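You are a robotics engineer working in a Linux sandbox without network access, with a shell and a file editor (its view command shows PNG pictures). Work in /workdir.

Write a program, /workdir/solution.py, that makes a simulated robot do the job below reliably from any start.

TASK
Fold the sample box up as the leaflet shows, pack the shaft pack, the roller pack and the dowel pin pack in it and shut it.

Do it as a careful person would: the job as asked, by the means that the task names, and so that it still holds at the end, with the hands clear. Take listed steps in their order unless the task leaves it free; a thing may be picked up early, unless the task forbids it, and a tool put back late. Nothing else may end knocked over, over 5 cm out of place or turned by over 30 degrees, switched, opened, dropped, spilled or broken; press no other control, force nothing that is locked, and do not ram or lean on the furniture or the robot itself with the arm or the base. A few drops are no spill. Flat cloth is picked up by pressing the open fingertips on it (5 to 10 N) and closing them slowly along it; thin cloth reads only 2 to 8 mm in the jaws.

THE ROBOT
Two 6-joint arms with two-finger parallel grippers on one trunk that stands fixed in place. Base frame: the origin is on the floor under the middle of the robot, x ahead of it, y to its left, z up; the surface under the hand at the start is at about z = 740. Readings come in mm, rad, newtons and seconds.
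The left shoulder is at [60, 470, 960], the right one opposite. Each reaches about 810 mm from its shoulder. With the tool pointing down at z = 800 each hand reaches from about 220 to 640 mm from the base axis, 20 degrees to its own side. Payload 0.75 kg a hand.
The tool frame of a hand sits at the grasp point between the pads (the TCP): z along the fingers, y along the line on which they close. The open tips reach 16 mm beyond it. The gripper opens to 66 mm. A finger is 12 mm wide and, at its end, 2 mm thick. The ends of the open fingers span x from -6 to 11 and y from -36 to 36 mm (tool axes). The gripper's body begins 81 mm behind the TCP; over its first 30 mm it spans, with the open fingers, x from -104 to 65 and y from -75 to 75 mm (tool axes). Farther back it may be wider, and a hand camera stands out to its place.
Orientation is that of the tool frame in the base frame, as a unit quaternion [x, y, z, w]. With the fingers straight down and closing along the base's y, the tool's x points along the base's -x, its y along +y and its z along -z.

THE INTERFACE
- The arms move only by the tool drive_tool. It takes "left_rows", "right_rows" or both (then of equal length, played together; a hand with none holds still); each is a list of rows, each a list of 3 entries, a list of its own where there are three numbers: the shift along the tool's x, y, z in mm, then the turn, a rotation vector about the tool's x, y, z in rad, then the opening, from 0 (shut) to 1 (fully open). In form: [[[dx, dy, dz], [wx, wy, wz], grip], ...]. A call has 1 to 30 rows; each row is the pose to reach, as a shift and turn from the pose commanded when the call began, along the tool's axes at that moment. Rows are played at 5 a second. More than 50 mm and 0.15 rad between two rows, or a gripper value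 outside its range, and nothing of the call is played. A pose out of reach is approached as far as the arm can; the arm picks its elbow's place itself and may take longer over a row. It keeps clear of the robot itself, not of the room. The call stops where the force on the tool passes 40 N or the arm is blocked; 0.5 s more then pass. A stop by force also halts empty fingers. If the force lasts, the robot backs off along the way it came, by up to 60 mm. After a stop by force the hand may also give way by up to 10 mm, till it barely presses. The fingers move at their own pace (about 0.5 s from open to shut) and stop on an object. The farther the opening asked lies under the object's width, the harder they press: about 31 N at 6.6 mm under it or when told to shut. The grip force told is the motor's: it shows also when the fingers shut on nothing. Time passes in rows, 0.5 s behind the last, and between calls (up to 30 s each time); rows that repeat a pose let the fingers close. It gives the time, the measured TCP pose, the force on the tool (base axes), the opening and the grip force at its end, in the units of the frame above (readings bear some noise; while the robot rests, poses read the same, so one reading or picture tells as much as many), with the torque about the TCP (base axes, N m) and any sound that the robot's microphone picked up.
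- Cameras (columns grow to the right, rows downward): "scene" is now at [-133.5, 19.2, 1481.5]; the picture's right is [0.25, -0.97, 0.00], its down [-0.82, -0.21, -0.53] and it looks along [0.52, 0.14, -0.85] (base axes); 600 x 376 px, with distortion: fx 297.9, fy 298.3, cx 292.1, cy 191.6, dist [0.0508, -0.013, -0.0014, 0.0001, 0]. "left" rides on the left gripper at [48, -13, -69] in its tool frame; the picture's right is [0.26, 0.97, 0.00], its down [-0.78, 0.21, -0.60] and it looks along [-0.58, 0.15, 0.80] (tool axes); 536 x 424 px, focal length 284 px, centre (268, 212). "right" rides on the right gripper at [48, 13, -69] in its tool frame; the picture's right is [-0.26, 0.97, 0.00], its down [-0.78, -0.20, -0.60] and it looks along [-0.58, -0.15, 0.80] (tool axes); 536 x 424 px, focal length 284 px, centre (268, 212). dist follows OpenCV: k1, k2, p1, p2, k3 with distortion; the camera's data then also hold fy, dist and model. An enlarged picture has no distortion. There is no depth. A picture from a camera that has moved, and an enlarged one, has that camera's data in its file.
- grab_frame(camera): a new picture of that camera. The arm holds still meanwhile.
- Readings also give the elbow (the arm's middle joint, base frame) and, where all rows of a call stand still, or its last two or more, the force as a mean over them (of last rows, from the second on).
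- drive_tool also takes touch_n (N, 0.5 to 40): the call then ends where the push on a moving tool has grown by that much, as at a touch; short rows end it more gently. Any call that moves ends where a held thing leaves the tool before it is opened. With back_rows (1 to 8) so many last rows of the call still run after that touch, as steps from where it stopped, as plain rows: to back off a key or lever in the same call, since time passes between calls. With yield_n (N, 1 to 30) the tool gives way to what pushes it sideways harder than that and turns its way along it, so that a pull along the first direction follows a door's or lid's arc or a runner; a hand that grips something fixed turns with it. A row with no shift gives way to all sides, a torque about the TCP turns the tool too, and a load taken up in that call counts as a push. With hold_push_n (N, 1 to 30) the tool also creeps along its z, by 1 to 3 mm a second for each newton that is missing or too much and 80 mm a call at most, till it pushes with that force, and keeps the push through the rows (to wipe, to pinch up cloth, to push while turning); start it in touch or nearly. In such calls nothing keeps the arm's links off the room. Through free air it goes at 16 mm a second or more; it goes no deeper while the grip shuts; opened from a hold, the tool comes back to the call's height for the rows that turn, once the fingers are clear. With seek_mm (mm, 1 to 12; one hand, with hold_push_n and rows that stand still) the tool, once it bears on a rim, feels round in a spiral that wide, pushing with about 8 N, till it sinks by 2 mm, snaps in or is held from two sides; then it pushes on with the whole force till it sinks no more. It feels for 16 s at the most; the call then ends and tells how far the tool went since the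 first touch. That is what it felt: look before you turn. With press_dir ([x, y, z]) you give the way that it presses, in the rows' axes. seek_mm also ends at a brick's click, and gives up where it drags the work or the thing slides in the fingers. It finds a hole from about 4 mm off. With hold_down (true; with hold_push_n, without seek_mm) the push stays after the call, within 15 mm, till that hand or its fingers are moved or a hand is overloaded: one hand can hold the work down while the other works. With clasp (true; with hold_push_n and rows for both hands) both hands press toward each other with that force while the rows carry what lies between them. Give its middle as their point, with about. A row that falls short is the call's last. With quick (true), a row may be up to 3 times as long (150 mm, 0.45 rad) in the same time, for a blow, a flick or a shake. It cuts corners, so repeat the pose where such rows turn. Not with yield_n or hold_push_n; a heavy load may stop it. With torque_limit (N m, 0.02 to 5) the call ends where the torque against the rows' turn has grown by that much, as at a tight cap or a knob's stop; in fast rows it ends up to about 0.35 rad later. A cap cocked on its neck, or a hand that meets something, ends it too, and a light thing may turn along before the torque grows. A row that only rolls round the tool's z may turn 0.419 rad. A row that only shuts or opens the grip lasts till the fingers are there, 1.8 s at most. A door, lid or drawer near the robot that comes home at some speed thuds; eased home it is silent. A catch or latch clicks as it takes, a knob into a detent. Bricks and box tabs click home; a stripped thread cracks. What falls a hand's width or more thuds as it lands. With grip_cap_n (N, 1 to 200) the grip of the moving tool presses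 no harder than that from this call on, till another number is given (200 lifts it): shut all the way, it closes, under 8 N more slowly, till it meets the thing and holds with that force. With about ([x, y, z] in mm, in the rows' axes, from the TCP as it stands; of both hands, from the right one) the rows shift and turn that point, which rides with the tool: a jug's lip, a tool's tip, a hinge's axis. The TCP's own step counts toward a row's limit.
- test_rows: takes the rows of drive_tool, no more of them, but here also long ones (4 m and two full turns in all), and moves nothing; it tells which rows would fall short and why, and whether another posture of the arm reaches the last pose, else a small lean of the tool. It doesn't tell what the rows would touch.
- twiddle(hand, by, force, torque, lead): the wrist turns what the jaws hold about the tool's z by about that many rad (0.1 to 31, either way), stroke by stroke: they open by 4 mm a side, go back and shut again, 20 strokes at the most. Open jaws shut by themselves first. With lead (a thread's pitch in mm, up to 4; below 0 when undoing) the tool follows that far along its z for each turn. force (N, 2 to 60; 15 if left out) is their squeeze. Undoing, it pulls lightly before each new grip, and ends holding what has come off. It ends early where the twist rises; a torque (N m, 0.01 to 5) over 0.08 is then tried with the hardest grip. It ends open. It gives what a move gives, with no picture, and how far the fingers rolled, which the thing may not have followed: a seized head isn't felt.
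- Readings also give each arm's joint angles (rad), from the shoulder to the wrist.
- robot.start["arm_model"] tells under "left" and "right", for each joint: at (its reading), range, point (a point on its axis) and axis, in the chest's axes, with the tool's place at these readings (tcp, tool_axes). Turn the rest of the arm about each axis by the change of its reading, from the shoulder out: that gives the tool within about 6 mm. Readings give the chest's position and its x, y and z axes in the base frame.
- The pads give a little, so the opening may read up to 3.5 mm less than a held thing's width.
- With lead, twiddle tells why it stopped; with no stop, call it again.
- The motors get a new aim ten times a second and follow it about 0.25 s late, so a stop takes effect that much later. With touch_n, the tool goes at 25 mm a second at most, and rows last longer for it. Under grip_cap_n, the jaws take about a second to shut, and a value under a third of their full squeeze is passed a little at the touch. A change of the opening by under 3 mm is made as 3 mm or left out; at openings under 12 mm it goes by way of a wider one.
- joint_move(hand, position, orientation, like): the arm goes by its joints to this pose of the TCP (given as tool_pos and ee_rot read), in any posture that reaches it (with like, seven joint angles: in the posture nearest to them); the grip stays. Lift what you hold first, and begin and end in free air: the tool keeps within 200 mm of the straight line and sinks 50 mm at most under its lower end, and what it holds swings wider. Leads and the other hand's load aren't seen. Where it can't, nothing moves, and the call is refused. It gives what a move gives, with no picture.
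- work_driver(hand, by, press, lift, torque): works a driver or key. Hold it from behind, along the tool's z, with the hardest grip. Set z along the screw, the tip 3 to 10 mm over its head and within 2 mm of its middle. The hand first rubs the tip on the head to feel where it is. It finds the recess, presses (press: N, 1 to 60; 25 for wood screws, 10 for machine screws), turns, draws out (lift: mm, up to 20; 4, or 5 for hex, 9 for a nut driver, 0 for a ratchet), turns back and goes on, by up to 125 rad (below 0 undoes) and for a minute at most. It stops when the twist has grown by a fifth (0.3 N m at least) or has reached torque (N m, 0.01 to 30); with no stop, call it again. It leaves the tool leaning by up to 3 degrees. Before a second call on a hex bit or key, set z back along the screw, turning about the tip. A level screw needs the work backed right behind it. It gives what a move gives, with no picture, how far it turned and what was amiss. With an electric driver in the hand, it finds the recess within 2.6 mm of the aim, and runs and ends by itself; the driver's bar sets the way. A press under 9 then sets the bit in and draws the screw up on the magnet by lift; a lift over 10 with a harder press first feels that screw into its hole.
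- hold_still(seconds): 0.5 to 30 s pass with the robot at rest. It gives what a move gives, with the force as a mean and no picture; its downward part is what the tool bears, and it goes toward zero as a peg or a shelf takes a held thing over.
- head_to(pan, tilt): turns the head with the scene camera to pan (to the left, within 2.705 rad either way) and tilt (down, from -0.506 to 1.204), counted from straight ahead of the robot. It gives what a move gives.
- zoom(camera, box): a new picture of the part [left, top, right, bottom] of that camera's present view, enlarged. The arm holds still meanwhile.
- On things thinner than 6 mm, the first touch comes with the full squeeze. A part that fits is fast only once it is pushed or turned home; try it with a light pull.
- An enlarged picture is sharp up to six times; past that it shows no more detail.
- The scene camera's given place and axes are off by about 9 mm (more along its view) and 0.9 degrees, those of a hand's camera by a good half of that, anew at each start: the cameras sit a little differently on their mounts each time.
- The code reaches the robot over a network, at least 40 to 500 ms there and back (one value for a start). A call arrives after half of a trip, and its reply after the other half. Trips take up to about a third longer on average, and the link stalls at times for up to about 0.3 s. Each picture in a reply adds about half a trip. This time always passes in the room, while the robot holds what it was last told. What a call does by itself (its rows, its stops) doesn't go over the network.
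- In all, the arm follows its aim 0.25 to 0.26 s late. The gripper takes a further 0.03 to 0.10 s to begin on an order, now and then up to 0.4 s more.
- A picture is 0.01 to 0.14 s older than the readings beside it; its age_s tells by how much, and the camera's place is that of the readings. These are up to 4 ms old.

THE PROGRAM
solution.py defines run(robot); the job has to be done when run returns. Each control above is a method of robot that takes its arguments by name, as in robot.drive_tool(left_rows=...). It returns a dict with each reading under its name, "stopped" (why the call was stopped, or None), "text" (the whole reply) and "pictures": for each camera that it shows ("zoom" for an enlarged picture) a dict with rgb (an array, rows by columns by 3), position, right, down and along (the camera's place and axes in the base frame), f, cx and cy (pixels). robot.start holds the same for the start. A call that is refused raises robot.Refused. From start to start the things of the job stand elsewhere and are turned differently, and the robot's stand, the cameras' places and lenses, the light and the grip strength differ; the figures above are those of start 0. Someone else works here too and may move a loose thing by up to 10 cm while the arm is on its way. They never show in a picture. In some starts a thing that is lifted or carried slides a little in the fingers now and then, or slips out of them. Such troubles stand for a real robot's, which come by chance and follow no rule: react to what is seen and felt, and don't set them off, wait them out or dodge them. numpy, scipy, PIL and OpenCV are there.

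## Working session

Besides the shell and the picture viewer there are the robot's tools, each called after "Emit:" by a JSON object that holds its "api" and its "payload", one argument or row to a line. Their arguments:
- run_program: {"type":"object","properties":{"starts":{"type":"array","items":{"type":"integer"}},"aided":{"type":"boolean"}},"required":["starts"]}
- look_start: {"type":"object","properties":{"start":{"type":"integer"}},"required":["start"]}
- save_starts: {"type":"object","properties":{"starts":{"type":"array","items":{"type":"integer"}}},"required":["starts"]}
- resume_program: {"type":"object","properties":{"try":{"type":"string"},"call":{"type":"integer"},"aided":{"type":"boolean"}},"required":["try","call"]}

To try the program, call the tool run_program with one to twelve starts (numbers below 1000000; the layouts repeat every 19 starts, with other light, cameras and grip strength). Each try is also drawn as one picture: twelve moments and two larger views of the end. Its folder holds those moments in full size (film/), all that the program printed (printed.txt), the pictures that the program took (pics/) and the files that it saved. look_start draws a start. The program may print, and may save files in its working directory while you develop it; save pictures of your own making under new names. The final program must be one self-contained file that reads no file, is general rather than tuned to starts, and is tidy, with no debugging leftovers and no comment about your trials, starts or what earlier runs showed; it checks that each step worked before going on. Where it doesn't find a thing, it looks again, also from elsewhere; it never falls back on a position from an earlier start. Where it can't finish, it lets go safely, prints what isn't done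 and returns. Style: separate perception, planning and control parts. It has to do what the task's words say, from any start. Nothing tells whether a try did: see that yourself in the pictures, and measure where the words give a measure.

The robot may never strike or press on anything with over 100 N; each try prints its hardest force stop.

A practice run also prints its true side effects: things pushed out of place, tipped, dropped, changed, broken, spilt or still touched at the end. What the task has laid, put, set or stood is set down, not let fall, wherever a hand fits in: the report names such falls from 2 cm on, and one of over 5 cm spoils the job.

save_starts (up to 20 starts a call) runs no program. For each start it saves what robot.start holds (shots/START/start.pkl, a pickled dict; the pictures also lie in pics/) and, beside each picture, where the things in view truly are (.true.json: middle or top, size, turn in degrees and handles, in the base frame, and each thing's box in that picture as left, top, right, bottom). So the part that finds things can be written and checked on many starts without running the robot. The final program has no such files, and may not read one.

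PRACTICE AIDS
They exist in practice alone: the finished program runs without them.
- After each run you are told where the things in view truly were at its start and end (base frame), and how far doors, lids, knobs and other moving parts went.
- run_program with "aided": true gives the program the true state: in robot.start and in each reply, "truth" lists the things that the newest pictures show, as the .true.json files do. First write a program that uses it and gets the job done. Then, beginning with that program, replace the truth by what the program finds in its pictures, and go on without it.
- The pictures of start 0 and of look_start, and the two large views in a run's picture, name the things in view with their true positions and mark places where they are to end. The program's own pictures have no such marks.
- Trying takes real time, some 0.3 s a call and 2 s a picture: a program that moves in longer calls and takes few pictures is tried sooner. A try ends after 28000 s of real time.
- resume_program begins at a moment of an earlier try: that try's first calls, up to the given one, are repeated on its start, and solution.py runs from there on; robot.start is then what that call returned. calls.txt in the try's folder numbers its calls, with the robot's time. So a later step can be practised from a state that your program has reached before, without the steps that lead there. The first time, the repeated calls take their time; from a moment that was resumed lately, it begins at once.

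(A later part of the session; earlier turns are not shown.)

```bash
cd /workdir && cat src/vision.py src/eyes.py
```

```text
def without_cast(rgb):
    """The picture with its greys made neutral."""
    few = rgb[::4, ::4]
    grey = few[(few.min(-1) > 0.8 * few.max(-1)) & (few.max(-1) > 45)]
    return rgb / np.median(grey / grey.mean(1, keepdims=True), 0) if len(grey) > 300 else rgb


class Camera:
    """A picture with its lens and its pose (camera frame: x right, y down, z along the view)."""

    def __init__(self, picture):
        self.rgb, self.hand, self.q = picture["rgb"], None, None
        axes = np.column_stack([picture["right"], picture["down"], picture["along"]])
        self.T = pose(Rotation.from_matrix(axes).as_matrix(), picture["position"])
        self.f = np.array([picture["f"], picture.get("fy", picture["f"])])
        self.c = np.array([picture["cx"], picture["cy"]])
        self.dist = picture.get("dist")
        self.size = np.array(self.rgb.shape[1::-1])
        self.smooth = without_cast(cv2.GaussianBlur(self.rgb.astype(np.float32), (0, 0), 0.7))
        self.brown = self.smooth[..., 0] - self.smooth[..., 2]
        self.blocked = np.zeros(self.rgb.shape[:2], np.uint8)

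    def pixels(self, q):
        """Pixels of points given in the camera frame."""
        n = q[..., :2] / np.maximum(q[..., 2:], 1.0)
        if self.dist is not None:
            k1, k2, p1, p2, k3 = self.dist
            x, y = n[..., 0], n[..., 1]
            r2 = np.minimum(x * x + y * y, 2.5)
            g = 1 + k1 * r2 + k2 * r2 ** 2 + k3 * r2 ** 3
            n = np.stack([x * g + 2 * p1 * x * y + p2 * (r2 + 2 * x * x), y * g + p1 * (r2 + 2 * y * y) + 2 * p2 * x * y], -1)
        return n * self.f + self.c - 0.5

    def project(self, points, T=None):
        return self.pixels(apply(inv(self.T if T is None else T), points))

    def on_level(self, px, T, z):
        """The points at height z that these pixels show."""
        K = np.array([[self.f[0], 0, self.c[0] - 0.5], [0, self.f[1], self.c[1] - 0.5], [0, 0, 1]])
        n = cv2.undistortPoints(np.asarray(px, float)[:, None], K, None if self.dist is None else np.array(self.dist, float))[:, 0]
        rays = np.pad(n, ((0, 0), (0, 1)), constant_values=1) @ T[:3, :3].T
        return T[:3, 3] + rays * (z - T[2, 3]) / np.minimum(rays[:, 2:], -0.05)

    def outline(self, q):
        """The outline in the picture of a convex body, its corners given in the camera frame."""
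        near = 8.0
        front, rear = q[q[:, 2] >= near], q[q[:, 2] < near]
        if not len(front):
            return np.full((3, 1, 2), -100, np.int32)
        cuts = [a + (b - a) * (a[2] - near) / (a[2] - b[2]) for a in front for b in rear]
        return cv2.convexHull(np.clip(np.round(self.pixels(np.vstack([front] + cuts))), -2e4, 2e4).astype(np.int32))

    def block(self, q, grow):
        """Marks a convex body as hiding what lies behind it."""
        hull = self.outline(q)
        cv2.fillConvexPoly(self.blocked, hull, 1)
        cv2.polylines(self.blocked, [hull], True, 1, 2 * int(grow) + 1)

    def open_at(self, px):
        """Which of these pixels lie in the picture with nothing in the way."""
        return (px > 3).all(-1) & (px < self.size - 4).all(-1) & (sample(self.blocked, np.atleast_2d(px)[None])[0] == 0)


def sample(image, px):
    px = np.asarray(px, np.float32)
    return cv2.remap(image, px[..., 0], px[..., 1], cv2.INTER_LINEAR, borderMode=cv2.BORDER_REPLICATE)


def delta(x):
    return pose(rot(x[3:6]), x[:3])


def edge_strength(brown, px, normal, reach, width):
    """How much the card's colour ends at each offset along the normals: rows of values from 0 to 1."""
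    offsets = np.arange(-reach - width, reach + width + 0.01, 0.5)
    along = normal[:, ::-1] * [1, -1]
    spots = px[:, None] + offsets[None, :, None] * normal[:, None]
    profile = sum(sample(brown, spots + k * along[:, None]) for k in (-1.5, 0, 1.5)) / 3
    n = int(2 * width)
    total = np.cumsum(np.pad(profile, ((0, 0), (1, 0))), 1)
    means = (total[:, n:] - total[:, :-n]) / n
    inside, outside = means[:, :-n - 1], means[:, n + 1:]
    return offsets[n:-n], np.clip((inside - outside) / (np.abs(inside) + 14), 0, 1) * np.clip(inside / 18, 0, 1)


def card_colour(rgb):
    """1 where a pixel has the card's colour, -1 where it is grey."""
    return np.clip(((rgb[..., 0] - rgb[..., 2]) / (rgb.max(-1) + 8) - 0.2) * 10, -1, 1)


def silhouette(cam, T, frames):
    """The pixels that the card covers, seen by the camera at T in the box frame."""
    mask, to_camera = np.zeros_like(cam.blocked), inv(T)
    for name, frame in frames.items():
        cv2.fillConvexPoly(mask, cam.outline(apply(to_camera @ frame, PANELS[name].corners)), 1)
    return mask


def rim_contrast(cam, T, frames, panel):
    """Mean contrast across a panel's raised cut edges, where the camera would see them against other card."""
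    own = (RIM_PANEL == panel) & RIM_CUT
    points = apply(frames[panel], RIM_POINT[own] + UP * CARD / 2)
    px = cam.project(points, T)
    along = cam.project(points + RIM_ALONG[own] @ frames[panel][:3, :3].T, T) - px
    length = np.linalg.norm(along, axis=1, keepdims=True) + 1e-9
    scale = cam.f[0] / np.maximum(apply(inv(T), points)[:, 2:], 25)
    across = along[:, ::-1] * [1, -1] / length * scale
    profile = sample(cam.smooth, px[:, None] + np.linspace(-4, 4, 17)[:, None] * across[:, None])
    red = profile[:, 2:-2, 0] + 12
    contrast = np.minimum(1 - red.min(1) / red.max(1), 0.35) * (card_colour(profile[:, [0, -1]]).min(1) > 0)
    weight = (length / scale)[:, 0] * cam.open_at(px) * (points[:, 2] > 15) * ~hidden_by_card(T[:3, 3], points, RIM_PANEL[own], frames)
    return float(contrast @ weight / (weight.sum() + 2))


def rim_points(frames, index, flat):
    """Where places on the flat blank, belonging to these rim samples, are in the box frame."""
    F = np.array(list(frames.values()))[RIM_INDEX[index]]
    return np.einsum("nij,nj->ni", F[:, :3, :3], flat) + F[:, :3, 3]


def visible_rim(cam, T, frames):
    """The rim samples that the camera (at T in the box frame) sees against the table.

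    Gives their indices, their places on the flat blank, their pixels, their normals in the picture and their weights."""
    eye, every = T[:3, 3], slice(None)
    low, high = (rim_points(frames, every, RIM_POINT + UP * z) for z in (0, CARD))
    facing = ((eye - low) * (high - low)).sum(1) / CARD / np.linalg.norm(eye - low, axis=1)
    flat = RIM_POINT + np.outer(facing > 0, UP * CARD)
    points = rim_points(frames, every, flat)
    depth, px = apply(inv(T), points)[:, 2:], cam.project(points, T)
    along, out = (cam.project(rim_points(frames, every, flat + step), T) - px for step in (RIM_ALONG, RIM_OUT))
    length = np.linalg.norm(along, axis=1, keepdims=True) + 1e-9
    normal = along[:, ::-1] * [1, -1] / length
    normal *= np.sign((normal * out).sum(1, keepdims=True))
    beyond = px + normal * (4.5 * cam.f[0] / np.maximum(depth, 25) + 1)
    bare = (sample(silhouette(cam, T, frames), beyond[None])[0] == 0) | (RIM_CUT & (RIM_PANEL == "base"))
    index = np.flatnonzero((np.abs(facing) > 0.12) & (depth[:, 0] > 25) & cam.open_at(px) & bare)
    index = index[~hidden_by_card(eye, points[index], RIM_PANEL[index], frames)]
    return index, flat[index], px[index], normal[index], np.minimum(length[index, 0] * 1.25, 1.0)


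def fit_rim(cam, state, root, scales=(5, 3, 2, 1.3, 1.0, 1.0)):
    """Fits y (prior: zero, covariance root @ root.T) so that the model's rim meets the card's edges in the picture.

    state(y) gives the camera's pose in the box frame and the crease angles."""
    size = len(root)
    unit_steps = np.linalg.norm(root, axis=1) * 0.01
    z = np.zeros(size)
    for scale in (None,) + tuple(scales):
        y = root @ z
        T, angles = state(y)
        frames = fold(angles)
        index, flat, px, normal, share = visible_rim(cam, T, frames)
        if len(index) < 8:
            return None
        columns = []
        for k, h in enumerate(unit_steps):
            moved, bent = state(y + np.eye(size)[k] * h)
            nudged = cam.project(rim_points(frames if bent == angles else fold(bent), index, flat), moved)
            columns.append(((nudged - px) * normal).sum(1) / h)
        J = np.column_stack(columns) @ root
        if scale is None:
            reach = int(np.clip(2.5 * np.percentile(np.linalg.norm(J, axis=1), 90), 12, 80))
            z = search_rim(J, share, *edge_strength(cam.brown, px, normal, reach, 2.5))
            continue
        offsets, strength = edge_strength(cam.brown, px, normal, math.ceil(3 * scale), 1.5 if scale < 3 else 2.5)
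        step = np.zeros(size)
        for _ in range(5):
            p = strength ** 3 * np.exp(-0.5 * ((offsets - (J @ step)[:, None]) / scale) ** 2)
            mass = p.sum(1)
            target = (p * offsets).sum(1) / (mass + 1e-9)
            hit = share * mass / (mass + 0.02)
            H = J.T @ (J * hit[:, None]) / (2 * scale ** 2) + np.eye(size)
            step = np.linalg.solve(H, J.T @ (hit * target) / (2 * scale ** 2) - z)
        z = z + step
    return dict(y=root @ z, cov=root @ np.linalg.inv(H) @ root.T, surprise=float(z @ z), score=hit.sum() / share.sum(), count=hit.sum())


def search_rim(J, share, offsets, strength):
    """Evolves random guesses (in units of the prior's spread) toward the best overall match."""
    size, rng = J.shape[1], np.random.default_rng(0)
    guesses = np.vstack([np.zeros(size), rng.normal(size=(1500, size))])
    rows = np.arange(len(J))
    for blur in (12, 8, 5, 3, 2):
        kernel = np.exp(-0.5 * (np.arange(-4 * blur, 4 * blur + 1) / (2.0 * blur)) ** 2)
        wide = np.pad(strength, ((0, 0), (4 * blur, 4 * blur)))
        field = np.max([wide[:, k:k + len(offsets)] * w for k, w in list(enumerate(kernel))[::max(1, blur // 3)]], 0)
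        field[:, [0, -1]] = 0
        columns = np.clip(np.round((guesses @ J.T - offsets[0]) * 2).astype(int), 0, len(offsets) - 1)
        merit = np.minimum(field, 0.5)[rows, columns] @ share - 0.25 * (guesses ** 2).sum(1)
        best = guesses[np.argsort(-merit)[:40]]
        width = np.linalg.cholesky(np.linalg.inv(J.T @ J / len(J) / (0.7 * blur) ** 2 * size / 2 + 4 * np.eye(size)))
        guesses = np.vstack([best, best[rng.integers(0, 40, 900) * rng.integers(0, 41, 900) // 40] + rng.normal(size=(900, size)) @ width.T])
    return best[0]


class World:
    """One Kalman filter over the box's pose, its creases, the arms' joint offsets and the cameras' mounts."""

    BOX, SCENE = slice(0, 6), slice(6, 12)
    ARM = {"left": slice(12, 25), "right": slice(25, 38)}
    FOLDS = slice(38, 38 + len(CREASES))

    def __init__(self):
        arm = [0.012, 0.012, 0.012, 0.035, 0.035, 0.045] + [4.0] * 3 + [0.007] * 3 + [0.004]
        spread = [300, 300, 0.1, 2e-4, 2e-4, 1.0] + [7, 7, 10, 0.012, 0.012, 0.012] + arm + arm + [0.05] * len(CREASES)
        self.x = np.zeros(len(spread))
        self.P = np.diag(np.square(spread))
        self.x[2] = TABLE
        self.packs, self.leaflet, self.table_end = {}, None, None

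    def box(self, x=None):
        x = self.x if x is None else x
        return pose(rot(UP * x[5]) @ rot([x[3], x[4], 0]), x[:3])

    def angles(self, x=None):
        return dict(zip(CREASES, (self.x if x is None else x)[self.FOLDS].tolist()))

    def at(self, u, v, z=0.0):
        return apply(self.box(), (u, v, z))

    def floor(self, x, y):
        """Height of what lies flat at a place: the card, or else the table."""
        spot = apply(inv(self.box()), [(x, y, TABLE + CARD / 2)])
        return TABLE + CARD * (card_distance(spot, self.angles()) < 1)

    def angle(self, crease):
        return self.angles()[crease]

    def sigma(self, crease):
        k = self.FOLDS.start + CREASES.index(crease)
        return math.sqrt(self.P[k, k])

    def reset(self, k, value, spread):
        self.x[k] = value
        self.P[k, :] = self.P[:, k] = 0
        self.P[k, k] = spread ** 2

    def expect(self, **creases):
        """Sets what is believed of creases that were moved: name=(degrees, spread)."""
        for name, (value, spread) in creases.items():
            self.reset(self.FOLDS.start + CREASES.index(name), value, spread)

    def place(self, T, mm, degrees):
        """Sets what is believed of the box's pose after it may have moved."""
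        for k, value, spread in ((0, T[0, 3], mm), (1, T[1, 3], mm), (5, math.atan2(T[1, 0], T[0, 0]), math.radians(degrees))):
            self.reset(k, value, spread)

    def nudge(self, mm=2.0, degrees=1.0):
        self.place(self.box(), mm, degrees)

    def joint_error(self, hand, q, x=None):
        """What has to be added to the joint readings to get the true angles."""
        p = (self.x if x is None else x)[self.ARM[hand]]
        error = p[:6].copy()
        error[1] += p[12] * (0.75 * math.sin(q[1] + CRANK) + 0.35 * math.sin(q[1] + q[2]) - 0.85)
        return error

    def tool(self, hand, q, read, x=None):
        """True tool pose from the joint angles and the tool pose that were read."""
        return forward(hand, q + self.joint_error(hand, q, x))[0] @ inv(forward(hand, q)[0]) @ read

    def camera(self, cam, x=None):
        x = self.x if x is None else x
        if cam.hand is None:
            return cam.T @ delta(x[self.SCENE])
        return self.tool(cam.hand, cam.q, cam.T, x) @ delta(x[self.ARM[cam.hand]][6:12])

    def likeliest(self, cam, crease, candidates, by_outline=False):
        """The candidate angle at which a panel's edges show best, or at which the whole box covers the card's colour best."""
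        T, angles = inv(self.box()) @ self.camera(cam), self.angles()
        shapes = [fold({**angles, crease: a}) for a in candidates]
        if by_outline:
            card = card_colour(cam.smooth) * (cam.blocked == 0)
            scores = [card[silhouette(cam, T, frames) > 0].sum() for frames in shapes]
        else:
            scores = [rim_contrast(cam, T, frames, crease) for frames in shapes]
        return float(candidates[int(np.argmax(scores))])

    def see_box(self, cam):
        """Fits the box in a picture and takes the result in, if enough of the rim was found."""
        T0, angles = inv(self.box()) @ self.camera(cam), self.x[self.FOLDS].copy()
        free = np.flatnonzero(np.diag(self.P)[self.FOLDS] > 0.01)

        def observed(x):
            D = inv(T0) @ inv(self.box(x)) @ self.camera(cam, x)
            return np.r_[D[:3, 3], rotvec(D[:3, :3]), (x[self.FOLDS] - angles)[free]]

        def state(y):
            bent = angles.copy()
            bent[free] += y[6:]
            return T0 @ delta(y), dict(zip(CREASES, bent.tolist()))

        H = self.jacobian(observed)
        noise = [0.5] * 3 + [0.0015] * 3 if cam.hand else [0.3] * 3 + [0.0004] * 3
        S = H @ self.P @ H.T + np.diag(np.square(noise + [0.3] * len(free)))
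        fit = fit_rim(cam, state, np.linalg.cholesky(S))
        if fit is None or fit["score"] < 0.5 or fit["count"] < 12:
            return None
        K = self.P @ H.T @ np.linalg.inv(S)
        self.x = self.x + K @ fit["y"]
        self.P = self.P - K @ (S - fit["cov"]) @ K.T
        self.P = (self.P + self.P.T) / 2
        return fit

    def jacobian(self, function):
        base = function(self.x)
        return np.column_stack([(function(self.x + step) - base) / 1e-4 for step in np.eye(len(self.x)) * 1e-4])


class Eyes:
    """Takes pictures and brings the world up to date with them."""

    PACK_AREAS = (cuboid(200, 640, -400, 130, TABLE, TABLE), cuboid(200, 700, -600, -130, TABLE, TABLE), cuboid(200, 700, -150, 350, TABLE, TABLE))

    def __init__(self, robot, world, control):
        self.robot, self.world, self.control, self.scene = robot, world, control, None

    def picture(self, name, box=None):
        """A new picture, with the parts that the robot itself hides marked."""
        reply = self.robot.zoom(camera=name, box=box) if box else self.robot.grab_frame(camera=name)
        cam = Camera(reply["pictures"]["zoom" if box else name])
        if name in HANDS:
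            cam.hand, cam.q = name, self.control.arms[name].q.copy()
        to_camera = inv(self.world.camera(cam))
        for hand, arm in self.control.arms.items():
            tool = to_camera @ self.control.tool(hand)
            grow = cam.f[0] * (0.035 if hand == name else 0.012)
            for side in (1, -1):
                cam.block(apply(tool, finger_corners(side, arm.width)), grow)
            if hand != name:
                for body in HAND_BODY:
                    cam.block(apply(tool, body), grow)
                elbow, wrist = forward(hand, arm.q)[1][2:4]
                for link in ((SHOULDER[hand], elbow), (elbow, wrist)):
                    cam.block(apply(to_camera, np.vstack([end + cuboid(-32, 32, -32, 32, -32, 32) for end in link])), grow)
        if name == "scene":
            cam.block(apply(to_camera, TRUNK_PLATE), 3)
        return cam

    def overview(self):
        self.scene = self.picture("scene")
        return TopView(self.scene, self.world.camera(self.scene))

    def close_up(self, points):
        """An enlarged scene picture that takes in these points."""
        px, size = self.scene.project(points, self.world.camera(self.scene)), self.scene.size
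        half = size / 2 * np.clip(((px.max(0) - px.min(0) + 16) / size).max(), 0.2, 1.0)
        middle = np.clip((px.max(0) + px.min(0)) / 2, half, size - half)
        return self.picture("scene", [int(c) for c in (*(middle - half), *(middle + half))])

    def box_picture(self, name):
        if name in HANDS:
            return self.picture(name)
        frames = fold(self.world.angles())
        return self.close_up(np.vstack([apply(self.world.box() @ frames[n], p.corners) for n, p in PANELS.items()]))

    def see_box(self, name, **doubts):
        """Fits the box in a new picture. doubts gives, for creases that may stand anywhere, the angles to try first."""
        W, cam = self.world, self.box_picture(name)
        before = W.x.copy(), W.P.copy()
        for crease, candidates in doubts.items():
            W.expect(**{crease: (W.likeliest(cam, crease, candidates), 5)})
        if W.see_box(cam):
            return True
        W.x, W.P = before
        return False

    def find_box(self, spread=40):
        """Looks for the box all over the table, turned by up to spread degrees from where it was thought to be."""
        W, known = self.world, self.world.box()
        near = known[:2, 3] if known[0, 3] > 0 else np.array([400.0, 0.0])
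        found, score = self.overview().find_box(W.angles(), near, yaw_of(known) + np.arange(-spread, spread, 2.5))
        if score < 0.3:
            return False
        mm, angle = gap(found, known)
        if mm > 12 or angle > 0.09:
            W.place(found, 14, 3)
        return self.see_box("scene")

    def see_room(self):
        view = self.overview()
        self.world.leaflet, self.world.table_end = view.find_leaflet(), view.find_table_end()

    def note_pack(self, cam, name):
        """Looks for a pack in a picture. Walls of the box that stand before its last known place may hide part of it."""
        W, blocked = self.world, cam.blocked.copy()
        T, known = W.camera(cam), W.packs.get(name)
        for panel, frame in fold(W.angles()).items():
            frame = W.box() @ frame
            if known and abs(frame[2, 2]) < 0.7 and apply(inv(frame), [T[:3, 3], known.pose[:3, 3]])[:, 2].prod() < 0:
                cam.block(apply(inv(T) @ frame, PANELS[panel].corners), 2)
        pack = find_pack(cam, T, name, W.floor)
        cam.blocked = blocked
        if pack and pack.seen > 0.25:
            W.packs[name] = pack
            return pack
        return None

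    def see_packs(self, names):
        """Looks for packs with the scene camera; gives those that it didn't find."""
        for area in self.PACK_AREAS:
            if names:
                cam = self.close_up(area)
                names = [name for name in names if not self.note_pack(cam, name)]
        return names
```

```bash
cd /workdir && cat src/room.py src/survey.py
```

```text
def surface(corners, count):
    """Points all over a six-sided body, its corners in the order that cuboid gives."""
    t = np.linspace(0, 1, count)
    grid = np.array([(a, b, c) for a in t for b in t for c in t if {a, b, c} & {0, 1}])
    weights = np.prod(np.where(cuboid(0, 1, 0, 1, 0, 1) > 0, grid[:, None], 1 - grid[:, None]), axis=2)
    return weights @ corners


def finger_points(opening):
    corners = np.vstack([finger_corners(side, opening)[:12] for side in (1, -1)]).reshape(2, 3, 4, 3)
    return np.vstack([(1 - t) * corners[:, k] + t * corners[:, k + 1] for k in (0, 1) for t in np.linspace(0, 1, 8)]).reshape(-1, 3)


BODY_POINTS = np.vstack([surface(body, 3) for body in HAND_BODY])
BODY_SKIN = np.vstack([surface(body, 8) for body in HAND_BODY])
OPEN_FINGERS = finger_points(OPEN)


def grasps(pack):
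    """Ways to take a pack across its width, as tool poses in its own frame, the plainest first."""
    ways = itertools.product(range(-48, 49, 8), (0, 10, -10, 20, -20), (0, 12, -12, 24, -24))
    for lean, cross, skew in sorted(ways, key=lambda way: np.abs(way) @ (1, 2.5, 1.5)):
        yield tool_at(UP * (0.38 * pack.size[2] + abs(cross) / 4), rot(X_AXIS * math.radians(cross)) @ aim(skew, lean))


def footprint(pack, spare=0):
    """A pack's outline with room for the fingers, as OpenCV's turned rectangle."""
    return tuple(pack.pose[:2, 3]), (pack.size[0] + 6 + spare, pack.size[1] + 22 + spare), yaw_of(pack.pose)


class Room:
    """Chooses poses that the arms can take and that keep clear of the trunk, the table, the leaflet and the packs."""

    def __init__(self, world):
        self.world, self.stages = world, stage_poses()

    def off_leaflet(self, points):
        """Distance of the nearest point from the leaflet, which leans back from its foot."""
        if self.world.leaflet is None:
            return np.inf
        a, b = self.world.leaflet
        along = unit(b - a)
        spots = points[:, :2] - (a + b) / 2
        ahead = spots @ (along[::-1] * [1, -1]) + 0.6 * (points[:, 2] - TABLE)
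        return float(np.maximum(ahead, np.abs(spots @ along) - np.linalg.norm(b - a) / 2 - 15).min())

    def slack(self, hand, T, loaded=False):
        """About how many mm a pose lies inside all limits; negative beyond one."""
        reach = (572 if loaded else 590) - stretch_of(hand, T)
        q = joints_for(hand, T)
        if q is None:
            return min(reach, -30.0)
        q = q - self.world.joint_error(hand, q)
        joints = 200 * min((q - LIMITS[:, 0]).min(), (LIMITS[:, 1] - q).min()) - (14 if loaded else 6)
        body, as_read = apply(T, BODY_POINTS), apply(forward(hand, q)[0], BODY_POINTS)
        trunk = min(body[:, 0].min() - 150, np.maximum(as_read[:, 0] - (192 if loaded else 182), as_read[:, 2] - 880).min())
        wrist = 200 * min(2.6 - abs(q[5]), q[4] - 0.25)
        leaflet = self.off_leaflet(np.vstack([body, apply(T, [(0, y, TIP) for y in (-38, 38)])])) - 8
        return min(reach, joints, wrist, trunk, leaflet)

    def first(self, hand, poses, enough=5.0):
        """The first of these poses that the hand can take with ease, else the best of them."""
        return max(poses, key=lambda T: min(self.slack(hand, T), enough))

    def view(self, hand, target, R, height):
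        """A pose from which the hand's camera sees the target; the tool leans and rises as far as it has to."""
        axis = np.cross(unit((target - SHOULDER[hand]) * (1, 1, 0)), UP)
        leans = [rot(axis * math.radians(a)) for a in (0, 10, -10, 20, -20, 30, -30, 40)]
        return self.first(hand, [view_pose(hand, target, lean @ R, height + more) for lean in leans for more in (0, 40)])

    def survey_view(self, hand, swing, tilt, roll, stretch):
        """A view of the blank with the wrist about this far out. The swing counts from the arm's own direction."""
        poses = []
        for u, v in itertools.product((-40, 40), (-110, -30, 50, 130)):
            target = self.world.at(u, v)
            R = aim(bearing(target - SHOULDER[hand]) - SIDE[hand] * swing, tilt, -SIDE[hand] * roll)
            poses.append(self.view(hand, target, R, 205))
        return self.first(hand, sorted(poses, key=lambda T: abs(stretch_of(hand, T) - stretch)), 50)

    def pack_view(self, pack, lengthwise):
        """A view of a pack between the right hand's fingers, along its length or straight out from the shoulder."""
        middle = pack.pose[:3, 3]
        radial = bearing(middle - SHOULDER["right"])
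        return self.view("right", middle, aim(radial + lengthwise * ((yaw_of(pack.pose) - radial + 90) % 180 - 90), -14), 220)

    def way_round(self, hand, start, end):
        """Poses from one to the other at an even height, on which the wrist turns the way that its joints allow."""
        first, last = joints_for(hand, start), joints_for(hand, end)
        return [pose(forward(hand, first + (last - first) * t)[0][:3, :3], blend(start, end, t)[:3, 3]) for t in np.linspace(0, 1, 7)[1:]]

    def lane(self):
        """The packs wait to the right of this y."""
        return max(-260.0, self.world.table_end + 58)

    def ease(self, box, stages):
        """The least slack in these stages of the work with the box at this pose."""
        card = np.vstack([apply(box @ frame, PANELS[name].corners) for name, frame in fold(self.world.angles()).items()])
        poses = [(hand, box @ T, loaded) for stage in stages for hand, T, loaded in self.stages[stage]]
        fingers = np.vstack([apply(T, OPEN_FINGERS) for _, T, _ in poses])
        packs = [1.5 * pack.distance(fingers).min() - 6 for pack in self.world.packs.values() if pack.pose[1, 3] < self.lane() + 8]
        return min(card[:, 1].min() - self.lane() - 10, self.off_leaflet(card) - 8, *packs, *(self.slack(*p) for p in poses))

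    def stand(self, stages):
        """Where the box should lie for the first of these stages and as many of the next as can be had there; also gives those."""
        best, served = None, stages[:1]
        for count in range(1, len(stages) + 1):
            def cost(p):
                box = on_table(*p)
                mm, angle = gap(box, self.world.box())
                return 0.01 * (mm + 150 * angle) - min(self.ease(box, stages[:count]), 16)

            start = np.array([380.0, 0.0, 0.0]) if best is None else best
            simplex = np.vstack([start, start + np.diag([25.0, 40.0, 6.0])])
            found = minimize(cost, start, method="Nelder-Mead", options=dict(initial_simplex=simplex, xatol=1.0, fatol=0.2)).x
            if best is not None and self.ease(on_table(*found), stages[:count]) < 8:
                break
            best, served = found, stages[:count]
        return on_table(*best), served

    def drag_grips(self, start, goal):
        """Where the hands press on the blank (box frame) to drag it; the right one is left out where it can't follow."""
        def best(hand, grips):
            top = (-np.inf, None)
            for G in grips:
                merit = min(self.slack(hand, start @ G), self.slack(hand, goal @ G), 5)
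                if merit > top[0]:
                    points = apply(G, np.vstack([OPEN_FINGERS, BODY_SKIN]))
                    top = max(top, (min(merit, card_distance(points[points[:, 2] > 20], self.world.angles()) - 10), G), key=lambda t: t[0])
            return top

        slack, right = best("right", [pressing((u, -140, CARD), aim(azimuth, tilt))
                                      for tilt in (22, 32, 42) for azimuth in (90, 65, 40) for u in (0, 35, -35)])
        _, left = best("left", [pressing((u, 190 if slack >= 0 else 60, CARD), aim(-90, tilt)) for tilt in (0, 15, 30) for u in (0, 25, -25, 50, -50)])
        return dict(left=left, right=right) if slack >= 0 else dict(left=left)

    def clearance(self, T, opening, name):
        """How far the hand stays from the table, the card and the packs other than the named one."""
        W, points = self.world, apply(T, np.vstack([finger_points(opening), BODY_SKIN]))
        packs = [pack.distance(points).min() - 3 for other, pack in W.packs.items() if other != name]
        return min([points[:, 2].min() - TABLE, card_distance(apply(inv(W.box()), points), W.angles())] + packs)

    def draw_in(self, name, take):
        """The least slide toward the shoulder after which a pack can be lifted; None where something is in the way."""
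        W, pack = self.world, self.world.packs[name]
        if can_lift("right", take):
            return np.zeros(3)
        inward = bearing(SHOULDER["right"] - take[:3, 3])
        held = np.vstack([surface(pack.corners(), 8), apply(take, finger_points(pack.size[1]))])
        for slide in (mm * heading(inward + off) for mm in range(15, 166, 15) for off in (0, 25, -25, 50, -50)):
            if can_lift("right", shift(slide) @ take) and take[1, 3] + slide[1] > W.table_end + 22:
                swept = np.vstack([held + t * slide for t in (0.25, 0.5, 0.75, 1)])
                gaps = [other.distance(swept).min() for other in W.packs.values() if other is not pack]
                if min(card_distance(apply(inv(W.box()), swept), W.angles()), *gaps) > 3:
                    return slide
        return None

    def transfer(self, name, goal, lifted):
        """How to move a pack: the tool poses for taking it, for lifting it and for setting it down, and the opening to come down with; or None."""
        def handiest(poses):
            return self.first("right", sorted(poses, key=lambda T: T[:3, 0] @ (T[:3, 3] - SHOULDER["right"])), 12)

        pack, best = self.world.packs[name], (-np.inf, None)
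        for G in grasps(pack):
            take = handiest(pack.pose @ G @ turn(UP, flip) for flip in (0, 180))
            put = handiest(goal @ turn(UP, flip) @ inv(pack.pose) @ take for flip in (0, 180))
            slack = min(self.slack("right", take) - 6, self.slack("right", put))
            if slack < max(best[0], -5):
                continue
            slack = min(slack, self.clearance(put, pack.size[1] + 8, name))
            slide = self.draw_in(name, take) if lifted else np.zeros(3)
            if slide is None:
                slack, slide = min(slack, -4), np.zeros(3)
            for opening in np.minimum(pack.size[1] + np.array([42, 24, 14]), OPEN):
                way = (take, shift(slide) @ take, put, opening)
                best = max(best, (min(slack, self.clearance(take, opening, name) - 2), way), key=lambda b: b[0])
                if best[0] >= 0:
                    return way
        return best[1] if best[0] > -5 else None

    def shove(self, name):
        """For a pack that can't be taken where it lies: a hand, and the ends of a stroke that pushes it toward the right arm's best place."""
        pack = self.world.packs[name]
        middle = pack.pose[:3, 3]
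        way = unit((np.array([400.0, -230.0, 0.0]) - middle) * (1, 1, 0))
        for hand, tilt in itertools.product(HANDS[::-1], (0, 15, -15, 30, -30, 42, -42, 52, 60)):
            R = aim(bearing(middle - SHOULDER[hand]) if tilt >= 0 else 0, tilt)
            starts = (pressing(middle - mm * way + 7 * UP, R) for mm in range(15, 300, 4))
            start = next(T for T in starts if pack.distance(apply(T, finger_points(0))).min() > 7)
            end = shift(70 * way) @ start
            if min(self.slack(hand, start), self.slack(hand, end), self.clearance(start, 0, name)) >= 0:
                return hand, start, end
        raise Stopped(f"the {name} can't be reached")

    def waits_well(self, pack):
        """Whether a pack lies in the lane, where upright fingers can take it."""
        upright = [pack.pose @ tool_at(10 * UP, aim(azimuth, 0)) for azimuth in (0, 180)]
        return pack.corners()[:, 1].max() < self.lane() + 8 and max(self.slack("right", T, True) for T in upright) >= 0

    def spots(self, pack):
        """Places in the lane for a pack, the nearest first."""
        spots = []
        for yaw, (depth, breadth) in ((0, pack.size[:2]), (90, pack.size[1::-1])):
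            for y in np.arange(self.lane() - breadth / 2 - 2, self.world.table_end + max(24, 0.4 * breadth), -25)[:4]:
                spots += [Pack(on_table(x, y, yaw), pack.size) for x in np.arange(max(240 + depth / 2, 280), 548, 12)]
        return sorted(filter(self.waits_well, spots), key=lambda spot: gap(spot.pose, pack.pose)[0])

    def next_to_park(self):
        """The pack to move into the lane next and its place there, such that the others will find room too; None when all wait well."""
        packs = self.world.packs
        near_first = sorted(packs, key=lambda name: np.linalg.norm(packs[name].pose[:3, 3] - SHOULDER["right"]))
        astray = [name for name in near_first if not self.waits_well(packs[name])]
        if not astray:
            return None
        spots = {name: self.spots(pack) for name, pack in packs.items()}

        def arrange(lying, names):
            if not names:
                return []
            for spot in spots[names[0]]:
                if not any(cv2.rotatedRectangleIntersection(footprint(spot, 16), footprint(p))[0] for n, p in lying.items() if n != names[0]):
                    rest = arrange({**lying, names[0]: spot}, names[1:])
                    if rest is not None:
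                        return [(names[0], spot.pose)] + rest
            return None

        for names in (astray, *itertools.permutations(near_first)):
            moves = arrange(packs, names)
            if moves:
                return moves[0]
        raise Stopped("there is no room to put the packs aside")


class TopView:
    """A picture laid onto the table: rows run along x, columns along y."""

    PITCH, ORIGIN = 4.0, np.array([120.0, -640.0])

    def __init__(self, cam, T):
        self.eye = T[:3, 3]
        x, y = np.meshgrid(np.arange(self.ORIGIN[0], 880, self.PITCH), np.arange(self.ORIGIN[1], 800, self.PITCH), indexing="ij")
        px = cam.project(np.stack([x, y, np.full_like(x, TABLE)], -1), T)
        self.x, self.y = x, y
        self.seen = (px > 0).all(-1) & (px < cam.size - 1).all(-1) & (sample(cam.blocked, px) == 0)
        self.rgb = sample(cam.smooth, px)
        self.value = self.rgb.max(-1)
        self.grey = self.rgb.min(-1) > 0.8 * self.value
        self.table_value = np.median(self.value[self.seen & self.grey & (x < 600) & (np.abs(y) < 400)])

    def shadow(self, points):
        """Where points hide the table from the camera."""
        return (self.eye + (points - self.eye) * (TABLE - self.eye[2]) / (points[:, 2:] - self.eye[2]))[:, :2]

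    def find_box(self, angles, near, yaws):
        """Slides the outline of the box, folded as given, over the card-coloured area. Gives its pose and a score up to 1."""
        card = card_colour(self.rgb) * self.seen
        frames, half, best = fold(angles), 96, (None, -1.0)
        for yaw in yaws:
            shape = np.zeros((2 * half + 1, 2 * half + 1), np.uint8)
            for name, panel in PANELS.items():
                spots = self.shadow(apply(on_table(*near, yaw) @ frames[name], panel.corners)) - near
                cv2.fillConvexPoly(shape, cv2.convexHull(np.round(spots[:, ::-1] / self.PITCH + half).astype(np.int32)), 1)
            ring = cv2.dilate(shape, np.ones((13, 13))) - shape
            score = cv2.filter2D(card.astype(np.float32), -1, shape / shape.sum() - ring / ring.sum(), borderType=cv2.BORDER_CONSTANT) / 2
            k = np.unravel_index(score.argmax(), score.shape)
            if score[k] > best[1]:
                best = on_table(self.x[k], self.y[k], yaw), float(score[k])
        return best

    def find_leaflet(self):
        """The ends of the foot of the big white sheet that stands behind the work, or None."""
        white = (self.seen & self.grey & (self.value > 1.45 * self.table_value)).astype(np.uint8)
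        white = cv2.morphologyEx(cv2.morphologyEx(white, cv2.MORPH_CLOSE, np.ones((3, 3))), cv2.MORPH_OPEN, np.ones((3, 3)))
        count, labels, stats, _ = cv2.connectedComponentsWithStats(white)
        big = [k for k in range(1, count) if stats[k, cv2.CC_STAT_WIDTH] * self.PITCH > 250]
        if not big:
            return None
        sheet = labels == max(big, key=lambda k: stats[k, cv2.CC_STAT_AREA])
        hull = cv2.convexHull(np.column_stack([self.x[sheet], self.y[sheet]]).astype(np.float32))
        hull = cv2.approxPolyDP(hull, 7, True)[:, 0].astype(float)
        edges = zip(hull, np.roll(hull, -1, 0))
        return np.array(max(edges, key=lambda e: (e[0][1] - e[1][1]) ** 3 / np.sum((e[0] - e[1]) ** 2)))

    def find_table_end(self):
        """The y at which the table ends on the right."""
        band = (self.x[:, 0] > 280) & (self.x[:, 0] < 700)
        plain = (self.grey & (self.value > 0.62 * self.table_value))[band].sum(0) / np.maximum(self.seen[band].sum(0), 1)
        y = self.y[0]
        off = (y < -200) & (plain < 0.35)
        return float(y[off].max()) if off.any() else float(y[0])


PACKS = {"shaft pack": (164.0, 24.0, 24.0), "roller pack": (86.0, 30.0, 28.0), "dowel pin pack": (70.0, 44.0, 20.0)}


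def pack_colour(name, rgb):
    """Which pixels have this pack's colour: the shaft's is blue, the rollers' yellow and the dowel pins' green."""
    r, g, b = np.moveaxis(rgb, -1, 0)
    if name == "shaft pack":
        return b - np.maximum(r, g) > 0.18 * b + 3
    if name == "roller pack":
        return (g - b > 0.3 * r + 3) & (g - b > 0.63 * (r - b)) & (r > g)
    return g - np.maximum(r, b) > 0.08 * g + 2


class Pack:
    """A pack as it lies: the pose of the middle of its underside (x along its length), and its length, width and height."""

    def __init__(self, pose, size, match=1.0, seen=1.0):
        self.pose, self.size, self.match, self.seen = pose, np.array(size), match, seen

    def corners(self):
        length, width, height = self.size
        return apply(self.pose, cuboid(-length / 2, length / 2, -width / 2, width / 2, 0, height))

    def distance(self, points):
        q = np.abs(apply(inv(self.pose), points) - UP * self.size[2] / 2) - self.size / 2
        return np.linalg.norm(np.maximum(q, 0), axis=-1) + np.minimum(q.max(-1), 0)


def pack_patches(cam, name):
    """Outlines of the biggest patches of a pack's colour, each with the white label that it frames."""
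    def hull_of(mask):
        return cv2.convexHull(np.argwhere(mask)[:, ::-1].astype(np.int32))

    rgb, free = cam.smooth, cam.blocked == 0
    value = rgb.max(-1)
    grey = free & (rgb.min(-1) > 0.75 * value)
    white = grey & (value > 1.5 * np.median(value[grey]))
    _, whites = cv2.connectedComponents(white.astype(np.uint8))
    areas = np.bincount(whites.ravel())
    colour = pack_colour(name, rgb) & free
    solid = cv2.morphologyEx(colour.astype(np.uint8), cv2.MORPH_OPEN, np.ones((2, 2)))
    count, groups = cv2.connectedComponents(cv2.dilate(solid, np.ones((9, 9))))
    for k in 1 + np.argsort(-np.bincount((groups * solid).ravel(), minlength=count)[1:])[:4]:
        own = (groups == k) & (solid > 0)
        inside = cv2.fillConvexPoly(np.zeros_like(solid), hull_of(own), 1) > 0
        label = white & (np.bincount(whites[inside], minlength=len(areas)) > 0.15 * areas)[whites]
        yield hull_of(own | label | colour & (cv2.dilate(label.astype(np.uint8), np.ones((9, 9))) > 0))


def find_pack(cam, T, name, floor):
    """Fits the pack's outline to the patches of its colour. floor(x, y) gives the height of what it would lie on."""
    length, width, height = PACKS[name]
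    found = []
    for hull in pack_patches(cam, name):
        spots = cam.on_level(hull[:, 0], T, TABLE + height / 2)
        centre, sides, angle = cv2.minAreaRect(spots[:, :2].astype(np.float32))
        if not (150 < centre[0] < 800 and abs(centre[1]) < 700 and 0.4 * length < max(sides) < length + 70):
            continue
        patch = cv2.fillConvexPoly(np.zeros_like(cam.blocked), hull, 1)
        start = (*centre, angle + 90 * (sides[1] > sides[0]))
        for size, favour in (((length, width, height), 0.06), ((length, height, width), 0.0))[:1 + (width != height)]:
            pack = fit_pack(cam, T, patch, size, start, floor(*centre))
            found.append((pack.match * min(pack.seen + 0.3, 1) + favour, pack))
    best = max(found, key=lambda f: f[0], default=(0, None))[1]
    return best if best and best.match > 0.75 else None


def fit_pack(cam, T, patch, size, start, level):
    x, y, w, h = cv2.boundingRect(patch)
    rim = max(w, h) // 2 + 10
    window = np.s_[y:y + h + 2 * rim, x:x + w + 2 * rim]
    weight = np.pad((2.0 * patch - 1) * (cam.blocked == 0), rim)[window].astype(np.float32)

    def lying(p):
        return Pack(pose(rot(UP * math.radians(p[2])), (p[0], p[1], level)), size)

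    def outline(p):
        px = np.clip(cam.project(lying(p).corners(), T) - (x - rim, y - rim), -3000, 3000)
        return cv2.fillConvexPoly(np.zeros(weight.shape, np.uint8), cv2.convexHull((px * 16).astype(np.int32)), 255, cv2.LINE_AA, 4)

    def cost(p):
        return -float(outline(p).ravel() @ weight.ravel())

    tries = [minimize(cost, p, method="Nelder-Mead", options=dict(initial_simplex=np.vstack([p, p + np.diag([6.0, 6.0, 10.0])]), xatol=0.2, fatol=1e9))
             for p in (np.add(start, (0, 0, a)) for a in (0, -25, 25))]
    best = min(tries, key=lambda t: t.fun).x
    pack, inside = lying(best), outline(best) > 127
    pack.match = (inside & (weight > 0)).sum() / ((inside & (weight < 0)) | (weight > 0)).sum()
    pack.seen = (inside & (weight != 0)).sum() / max(inside.sum(), 1)
    return pack
```

```bash
cd /workdir && cat src/dev.py; cat mk; cat dr; cat lg; cat exp.py; cat exp_lift2.py
```

```text
import pickle, time, builtins, base64, zlib, traceback, sys, os
_f=open('log.txt','w')
def log(*a,**k): builtins.print(*a,**k,file=_f,flush=True)
np.set_printoptions(suppress=True,linewidth=200,precision=1)
TN={'left side':'sideL','right side':'sideR','left front ear':'earFL','right front ear':'earFR','left back ear':'earBL','right back ear':'earBR','front wall':'front','wall top':'top','inner wall':'inner','back wall':'back','lid':'lid','lid flap':'flap','left lid wing':'wingL','right lid wing':'wingR'}
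class Spy:
    def __init__(s,robot): s.r=robot; s.n=0; s.start=robot.start; s.Refused=robot.Refused; s.truth={}; s.fresh={}; s.t=0; s.note(robot.start)
    def note(s,r):
        s.t=r.get('clock',s.t)
        if r.get('pictures'):
            s.pic=r['pictures']
            if r.get('truth'): s.fresh={t['name'].replace('sample box ',''):t for t in r['truth']}; s.truth.update(s.fresh)
    def __getattr__(s,name):
        def f(**kw):
            try: r=getattr(s.r,name)(**kw)
            except Exception as e: log('   REFUSED',s.n,name,e); raise
            finally: s.n+=1
            s.note(r)
            ex=[(k,v) for k,v in r.items() if not k.startswith(('left_','right_','text','truth','chest','head','pictures','stopped','clock','left joints','right joints','stops so far','taken'))]
            if r.get('stopped'): ex.append(r['stopped'])
            if ex and name not in('zoom','test_rows'): log('   EXTRA',s.n,ex)
            return r
        return f
    def angles(s): return {TN[k]:v['now'] for k,v in s.fresh.items() if k in TN and 'now' in v}
    def tell(s):
        b=s.fresh.get('sample box',{})
        return f"{b.get('centre')} {b.get('yaw')} {b.get('tilt')} "+' '.join(f"{k}={v:.0f}" for k,v in s.angles().items() if abs(v)>0.5)
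def felt(C,h):
    a=C.arms[h]; qc=joints_near(h,a.command,a.q)
    if qc is None: return np.zeros(3)
    tau=(qc+lag(a.q,a.way)-a.q)*STIFFNESS; w=1/np.array([0.12,1.5,1.0,0.4,0.4,0.1])
    return np.linalg.lstsq(levers(h,a.q,a.step.at)*w[:,None],tau*w,rcond=None)[0]
def caller():
    f=sys._getframe(2)
    while f.f_code.co_name in('go','settle','g','play','travel','approach','wedge','press','rise','look','see_box','inspect'): f=f.f_back
    return f'{f.f_code.co_name}:{f.f_lineno}'
def show(C,tag,*hands):
    for h in hands or HANDS:
        a=C.arms[h];T=C.tool(h);Bi=inv(C.world.box());R=Bi[:3,:3]
        log(f"   .{C.robot.n} {tag} {h[0]} tip={apply(Bi@T,[0,0,TIP])} d={R@C.miss(h)} f={R@felt(C,h)} w={a.width}")
def draw_fit(cam,T,angles,name=None,up=1):
    im=cv2.resize(cam.rgb,None,fx=up,fy=up,interpolation=cv2.INTER_CUBIC).copy()
    fr=fold(angles); idx,flat,px,*_=visible_rim(cam,T,fr)
    if len(idx):
        for p in px: cv2.circle(im,tuple(np.round((p+0.5)*up-0.5).astype(int).tolist()),1,(0,255,0),-1)
    cs,_=cv2.findContours(cv2.resize(cam.blocked,None,fx=up,fy=up),cv2.RETR_LIST,cv2.CHAIN_APPROX_SIMPLE); cv2.drawContours(im,cs,-1,(255,0,0),1)
    if name: cv2.imwrite(name,im[:,:,::-1])
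    return im
def world_state(W): return dict(vars(W),x=W.x.copy(),P=W.P.copy(),packs={n:dict(vars(p)) for n,p in W.packs.items()})
def set_world(W,st): vars(W).update(st); W.x=W.x.copy(); W.P=W.P.copy(); W.packs={n:Pack(**p) for n,p in st['packs'].items()}
def cam_state(cam): return {k:v for k,v in vars(cam).items() if k not in('smooth','brown')}
def cam_from(st):
    cam=Camera.__new__(Camera); vars(cam).update(st); cam.smooth=without_cast(cv2.GaussianBlur(cam.rgb.astype(np.float32),(0,0),0.7)); cam.brown=cam.smooth[...,0]-cam.smooth[...,2]; return cam
def wrap(cls,name):
    def deco(new):
        old=getattr(cls,name)
        def g(self,*a,**k): return new(old,self,*a,**k)
        setattr(cls,name,g)
    return deco
def instrument(spy):
    os.makedirs('d',exist_ok=True)
    @wrap(Control,'play')
    def g(old,C,paths,*a,**k):
        tag=caller()
        try: return old(C,paths,*a,**k)
        finally: show(C,tag,*paths)
    @wrap(Eyes,'picture')
    def g(old,E,*a,**k):
        cam=old(E,*a,**k); E.last=cam
        pickle.dump(dict(cam=cam_state(cam),world=world_state(E.world),truth=spy.fresh),open(f'd/{spy.n:04d}.pkl','wb'))
        return cam
    @wrap(World,'see_box')
    def g(old,W,cam):
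        fit=old(W,cam); t=spy.angles(); b=spy.fresh.get('sample box')
        draw_fit(cam,inv(W.box())@W.camera(cam),W.angles(),f'd/fit{spy.n:04d}.jpg')
        err=f"err={np.r_[W.x[:2]-b['centre'][:2],yaw_of(W.box())-b['yaw']]}" if b else ''
        log(f"  #{spy.n} t={spy.t:.0f} {caller()} {cam.hand or 'scene'}",'NOFIT' if fit is None else f"s={fit['score']:.2f} n={fit['count']:.0f} z={fit['surprise']:.0f}",np.r_[W.x[:2],yaw_of(W.box())],err,
            ' '.join(f"{k}={v:.0f}"+(f"~{W.sigma(k):.0f}" if W.sigma(k)>1.5 else '')+(f"/{t[k]:.0f}" if k in t and abs(t[k]-v)>2 else '') for k,v in W.angles().items() if abs(v)>1 or abs(t.get(k,0))>1))
        return fit
    @wrap(Eyes,'see_box')
    def g(old,E,*a,**k):
        r=old(E,*a,**k); W=E.world
        if MEND:
            bad={k:(v,2) for k,v in spy.angles().items() if abs(v-W.angle(k)-(W.angle('base') if k=='back' else 0))>12 and not(k=='back' and W.angle('base')>1)}
            if bad: log('  MENDED',bad); W.expect(**bad)
        return r
    @wrap(World,'likeliest')
    def g(old,W,cam,crease,*a,**k):
        r=old(W,cam,crease,*a,**k); log(f'  likeliest {crease} {r} /',spy.angles().get(crease)); return r
    @wrap(Eyes,'note_pack')
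    def g(old,E,cam,name):
        p=old(E,cam,name); t=spy.fresh.get(name)
        log(f"  #{spy.n} {name} {cam.hand or 'scene'}",p and f"{np.r_[p.pose[:3,3],yaw_of(p.pose)]} m={p.match:.2f} seen={p.seen:.2f} h={p.size[2]}",
            (f"err={np.r_[p.pose[:2,3]-t['centre'][:2],(yaw_of(p.pose)-t['yaw']+90)%180-90]} z={t['centre'][2]}" if p else f"TRUE {t['centre']}") if t else '')
        return p
    @wrap(Eyes,'see_room')
    def g(old,E):
        old(E); log('  room',E.world.leaflet if E.world.leaflet is None else E.world.leaflet.ravel(),E.world.table_end)
    @wrap(Room,'stand')
    def g(old,R,stages):
        T,st=old(R,stages); log('  stand',np.r_[T[:2,3],yaw_of(T)],st,round(R.ease(T,st))); return T,st
    for name in ('drag','carry','lift_edge','push_over','fold_ear','curl_front','fold_knee','roll_front','seat_front','press_front','raise_back','take_pack','put_pack','swing_lid','tuck_flap','leave_lid','hold','shove'):
        def make(name):
            @wrap(Hands,name)
            def g(old,H,*a,**k):
                log(f'> {name}',*[np.r_[x[:3,3],bearing(-x[:,0]),np.degrees(np.arccos(np.clip(-x[2,2] if x[2,2]<0.9 else 1,-1,1)))] if isinstance(x,np.ndarray) else x for x in a],f'#{spy.n} t={spy.t:.0f}')
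                r=old(H,*a,**k)
                if name in PEEK: spy.grab_frame(camera='scene'); log('  peek',spy.tell())
                if r is not None: log('  ->',r)
                return r
        make(name)
PEEK=()
MEND=True
print=log
def checkpoint(J,name):
    C=J.control
    st=dict(n=C.robot.n,name=name,world=world_state(J.world),arms={h:dict(vars(a),step=vars(a.step)) for h,a in C.arms.items()},clicks=C.clicks,held=J.hands.held,
            job={k:v for k,v in vars(J).items() if k not in('robot','world','control','room','eyes','hands')},scene=J.eyes.scene and dict(cam_state(J.eyes.scene),rgb=np.zeros((1,1,3),np.uint8),blocked=None))
    pickle.dump(st,open(f'ck_{name}.pkl','wb')); log(f'== checkpoint {name} call {C.robot.n} t={C.robot.t}')
def restore(J,blob):
    st=pickle.loads(zlib.decompress(base64.b64decode(blob))); C=J.control
    set_world(J.world,st['world']); C.robot.n=st['n']; vars(J).update(st['job']); C.clicks=st['clicks']; J.hands.held=st['held']; J.eyes.scene=cam_from(st['scene'])
    for h,d in st['arms'].items(): vars(C.arms[h]).update(dict(d,step=Step(**d['step'])))
    return st['name']
def run_stages(robot,last=None):
    spy=Spy(robot); instrument(spy); J=Job(spy); J.TRIES=2; done=restore(J,RESUME) if RESUME else None
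    try:
        for f in J.steps().values():
            if done:
                if f.__name__==done: done=None
                continue
            J.attempt(f) if hasattr(J,'attempt') else f()
            checkpoint(J,f.__name__)
            if f.__name__==last: break
    except Exception:
        log(traceback.format_exc()); show(J.control,'fail')
    log('END',spy.t,spy.tell())
#!/usr/bin/env python3
"""mk exp.py [run-number stage]: builds solution.py (with a checkpoint embedded for resume_program)"""
import sys,glob,base64,zlib,pickle,subprocess,os
os.chdir('/workdir')
blob=None
if len(sys.argv)>2:
    f=glob.glob(f'runs/{int(sys.argv[2]):03d}_*/ck_{sys.argv[3]}.pkl'); f=[x for x in f if len(sys.argv)<5 or f'start{sys.argv[4]}/' in x][0]
    raw=open(f,'rb').read(); blob=base64.b64encode(zlib.compress(raw)).decode(); print('resume',os.path.dirname(f),'call',pickle.loads(raw)['n'])
parts=['base','model','vision','survey','eyes','control','plan','room','hands','job','dev']
src=''.join(open(f'src/{p}.py').read() for p in parts if os.path.exists(f'src/{p}.py'))+f'RESUME={blob!r}\n'+open(sys.argv[1]).read()
open('solution.py','w').write(src); compile(src,'solution.py','exec'); subprocess.run('date')
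#!/bin/bash
cd /workdir; echo "$@" | tr ' ' '\n' | OMP_NUM_THREADS=1 xargs -P2 -I{} sh -c 'python3 dry.py {} > /tmp/dry_{}.txt 2>&1'; for s in "$@"; do cat /tmp/dry_$s.txt; done
#!/bin/bash
# lg RUN START [from-regex] [n]: log without single moves
f=$(ls -d /workdir/runs/$(printf %03d $1)_start$2)/log.txt
grep -v "^   \." $f | awk -v p="${3:-.}" '$0~p{f=1} f' | grep -v "^  File\|^    " | sed -E 's/ (side|ear[BF])[LR]=[-0-9~\/]+//g; s/ front=90 top=79(\/[0-9]+)? inner=101(\/[0-9]+)?/ F\1/; s/ +/ /g; s/:[0-9]+ / /; s/(\.[0-9])[0-9]{4,}/\1/g' | cut -c1-${W:-170} | head -${4:-60}
def run(robot): run_stages(robot)
def run(robot):
    spy=Spy(robot); instrument(spy); J=Job(spy); restore(J,RESUME)
    J.bring('sideR')
    for p in ('sideR','wingR','sideL','wingL'):
        fork=Fork(J.world.box(),p,*LIFTS[p]); s=J.room.slack(worker(p),fork.pose(-1,lift_anchor(fork),-1),True); log('slack',p,s)
        if s<-10: continue
        try: J.hands.lift_edge(p,11); J.inspect(p)
        except Stopped as e: log(e); J.hands.withdraw()
```

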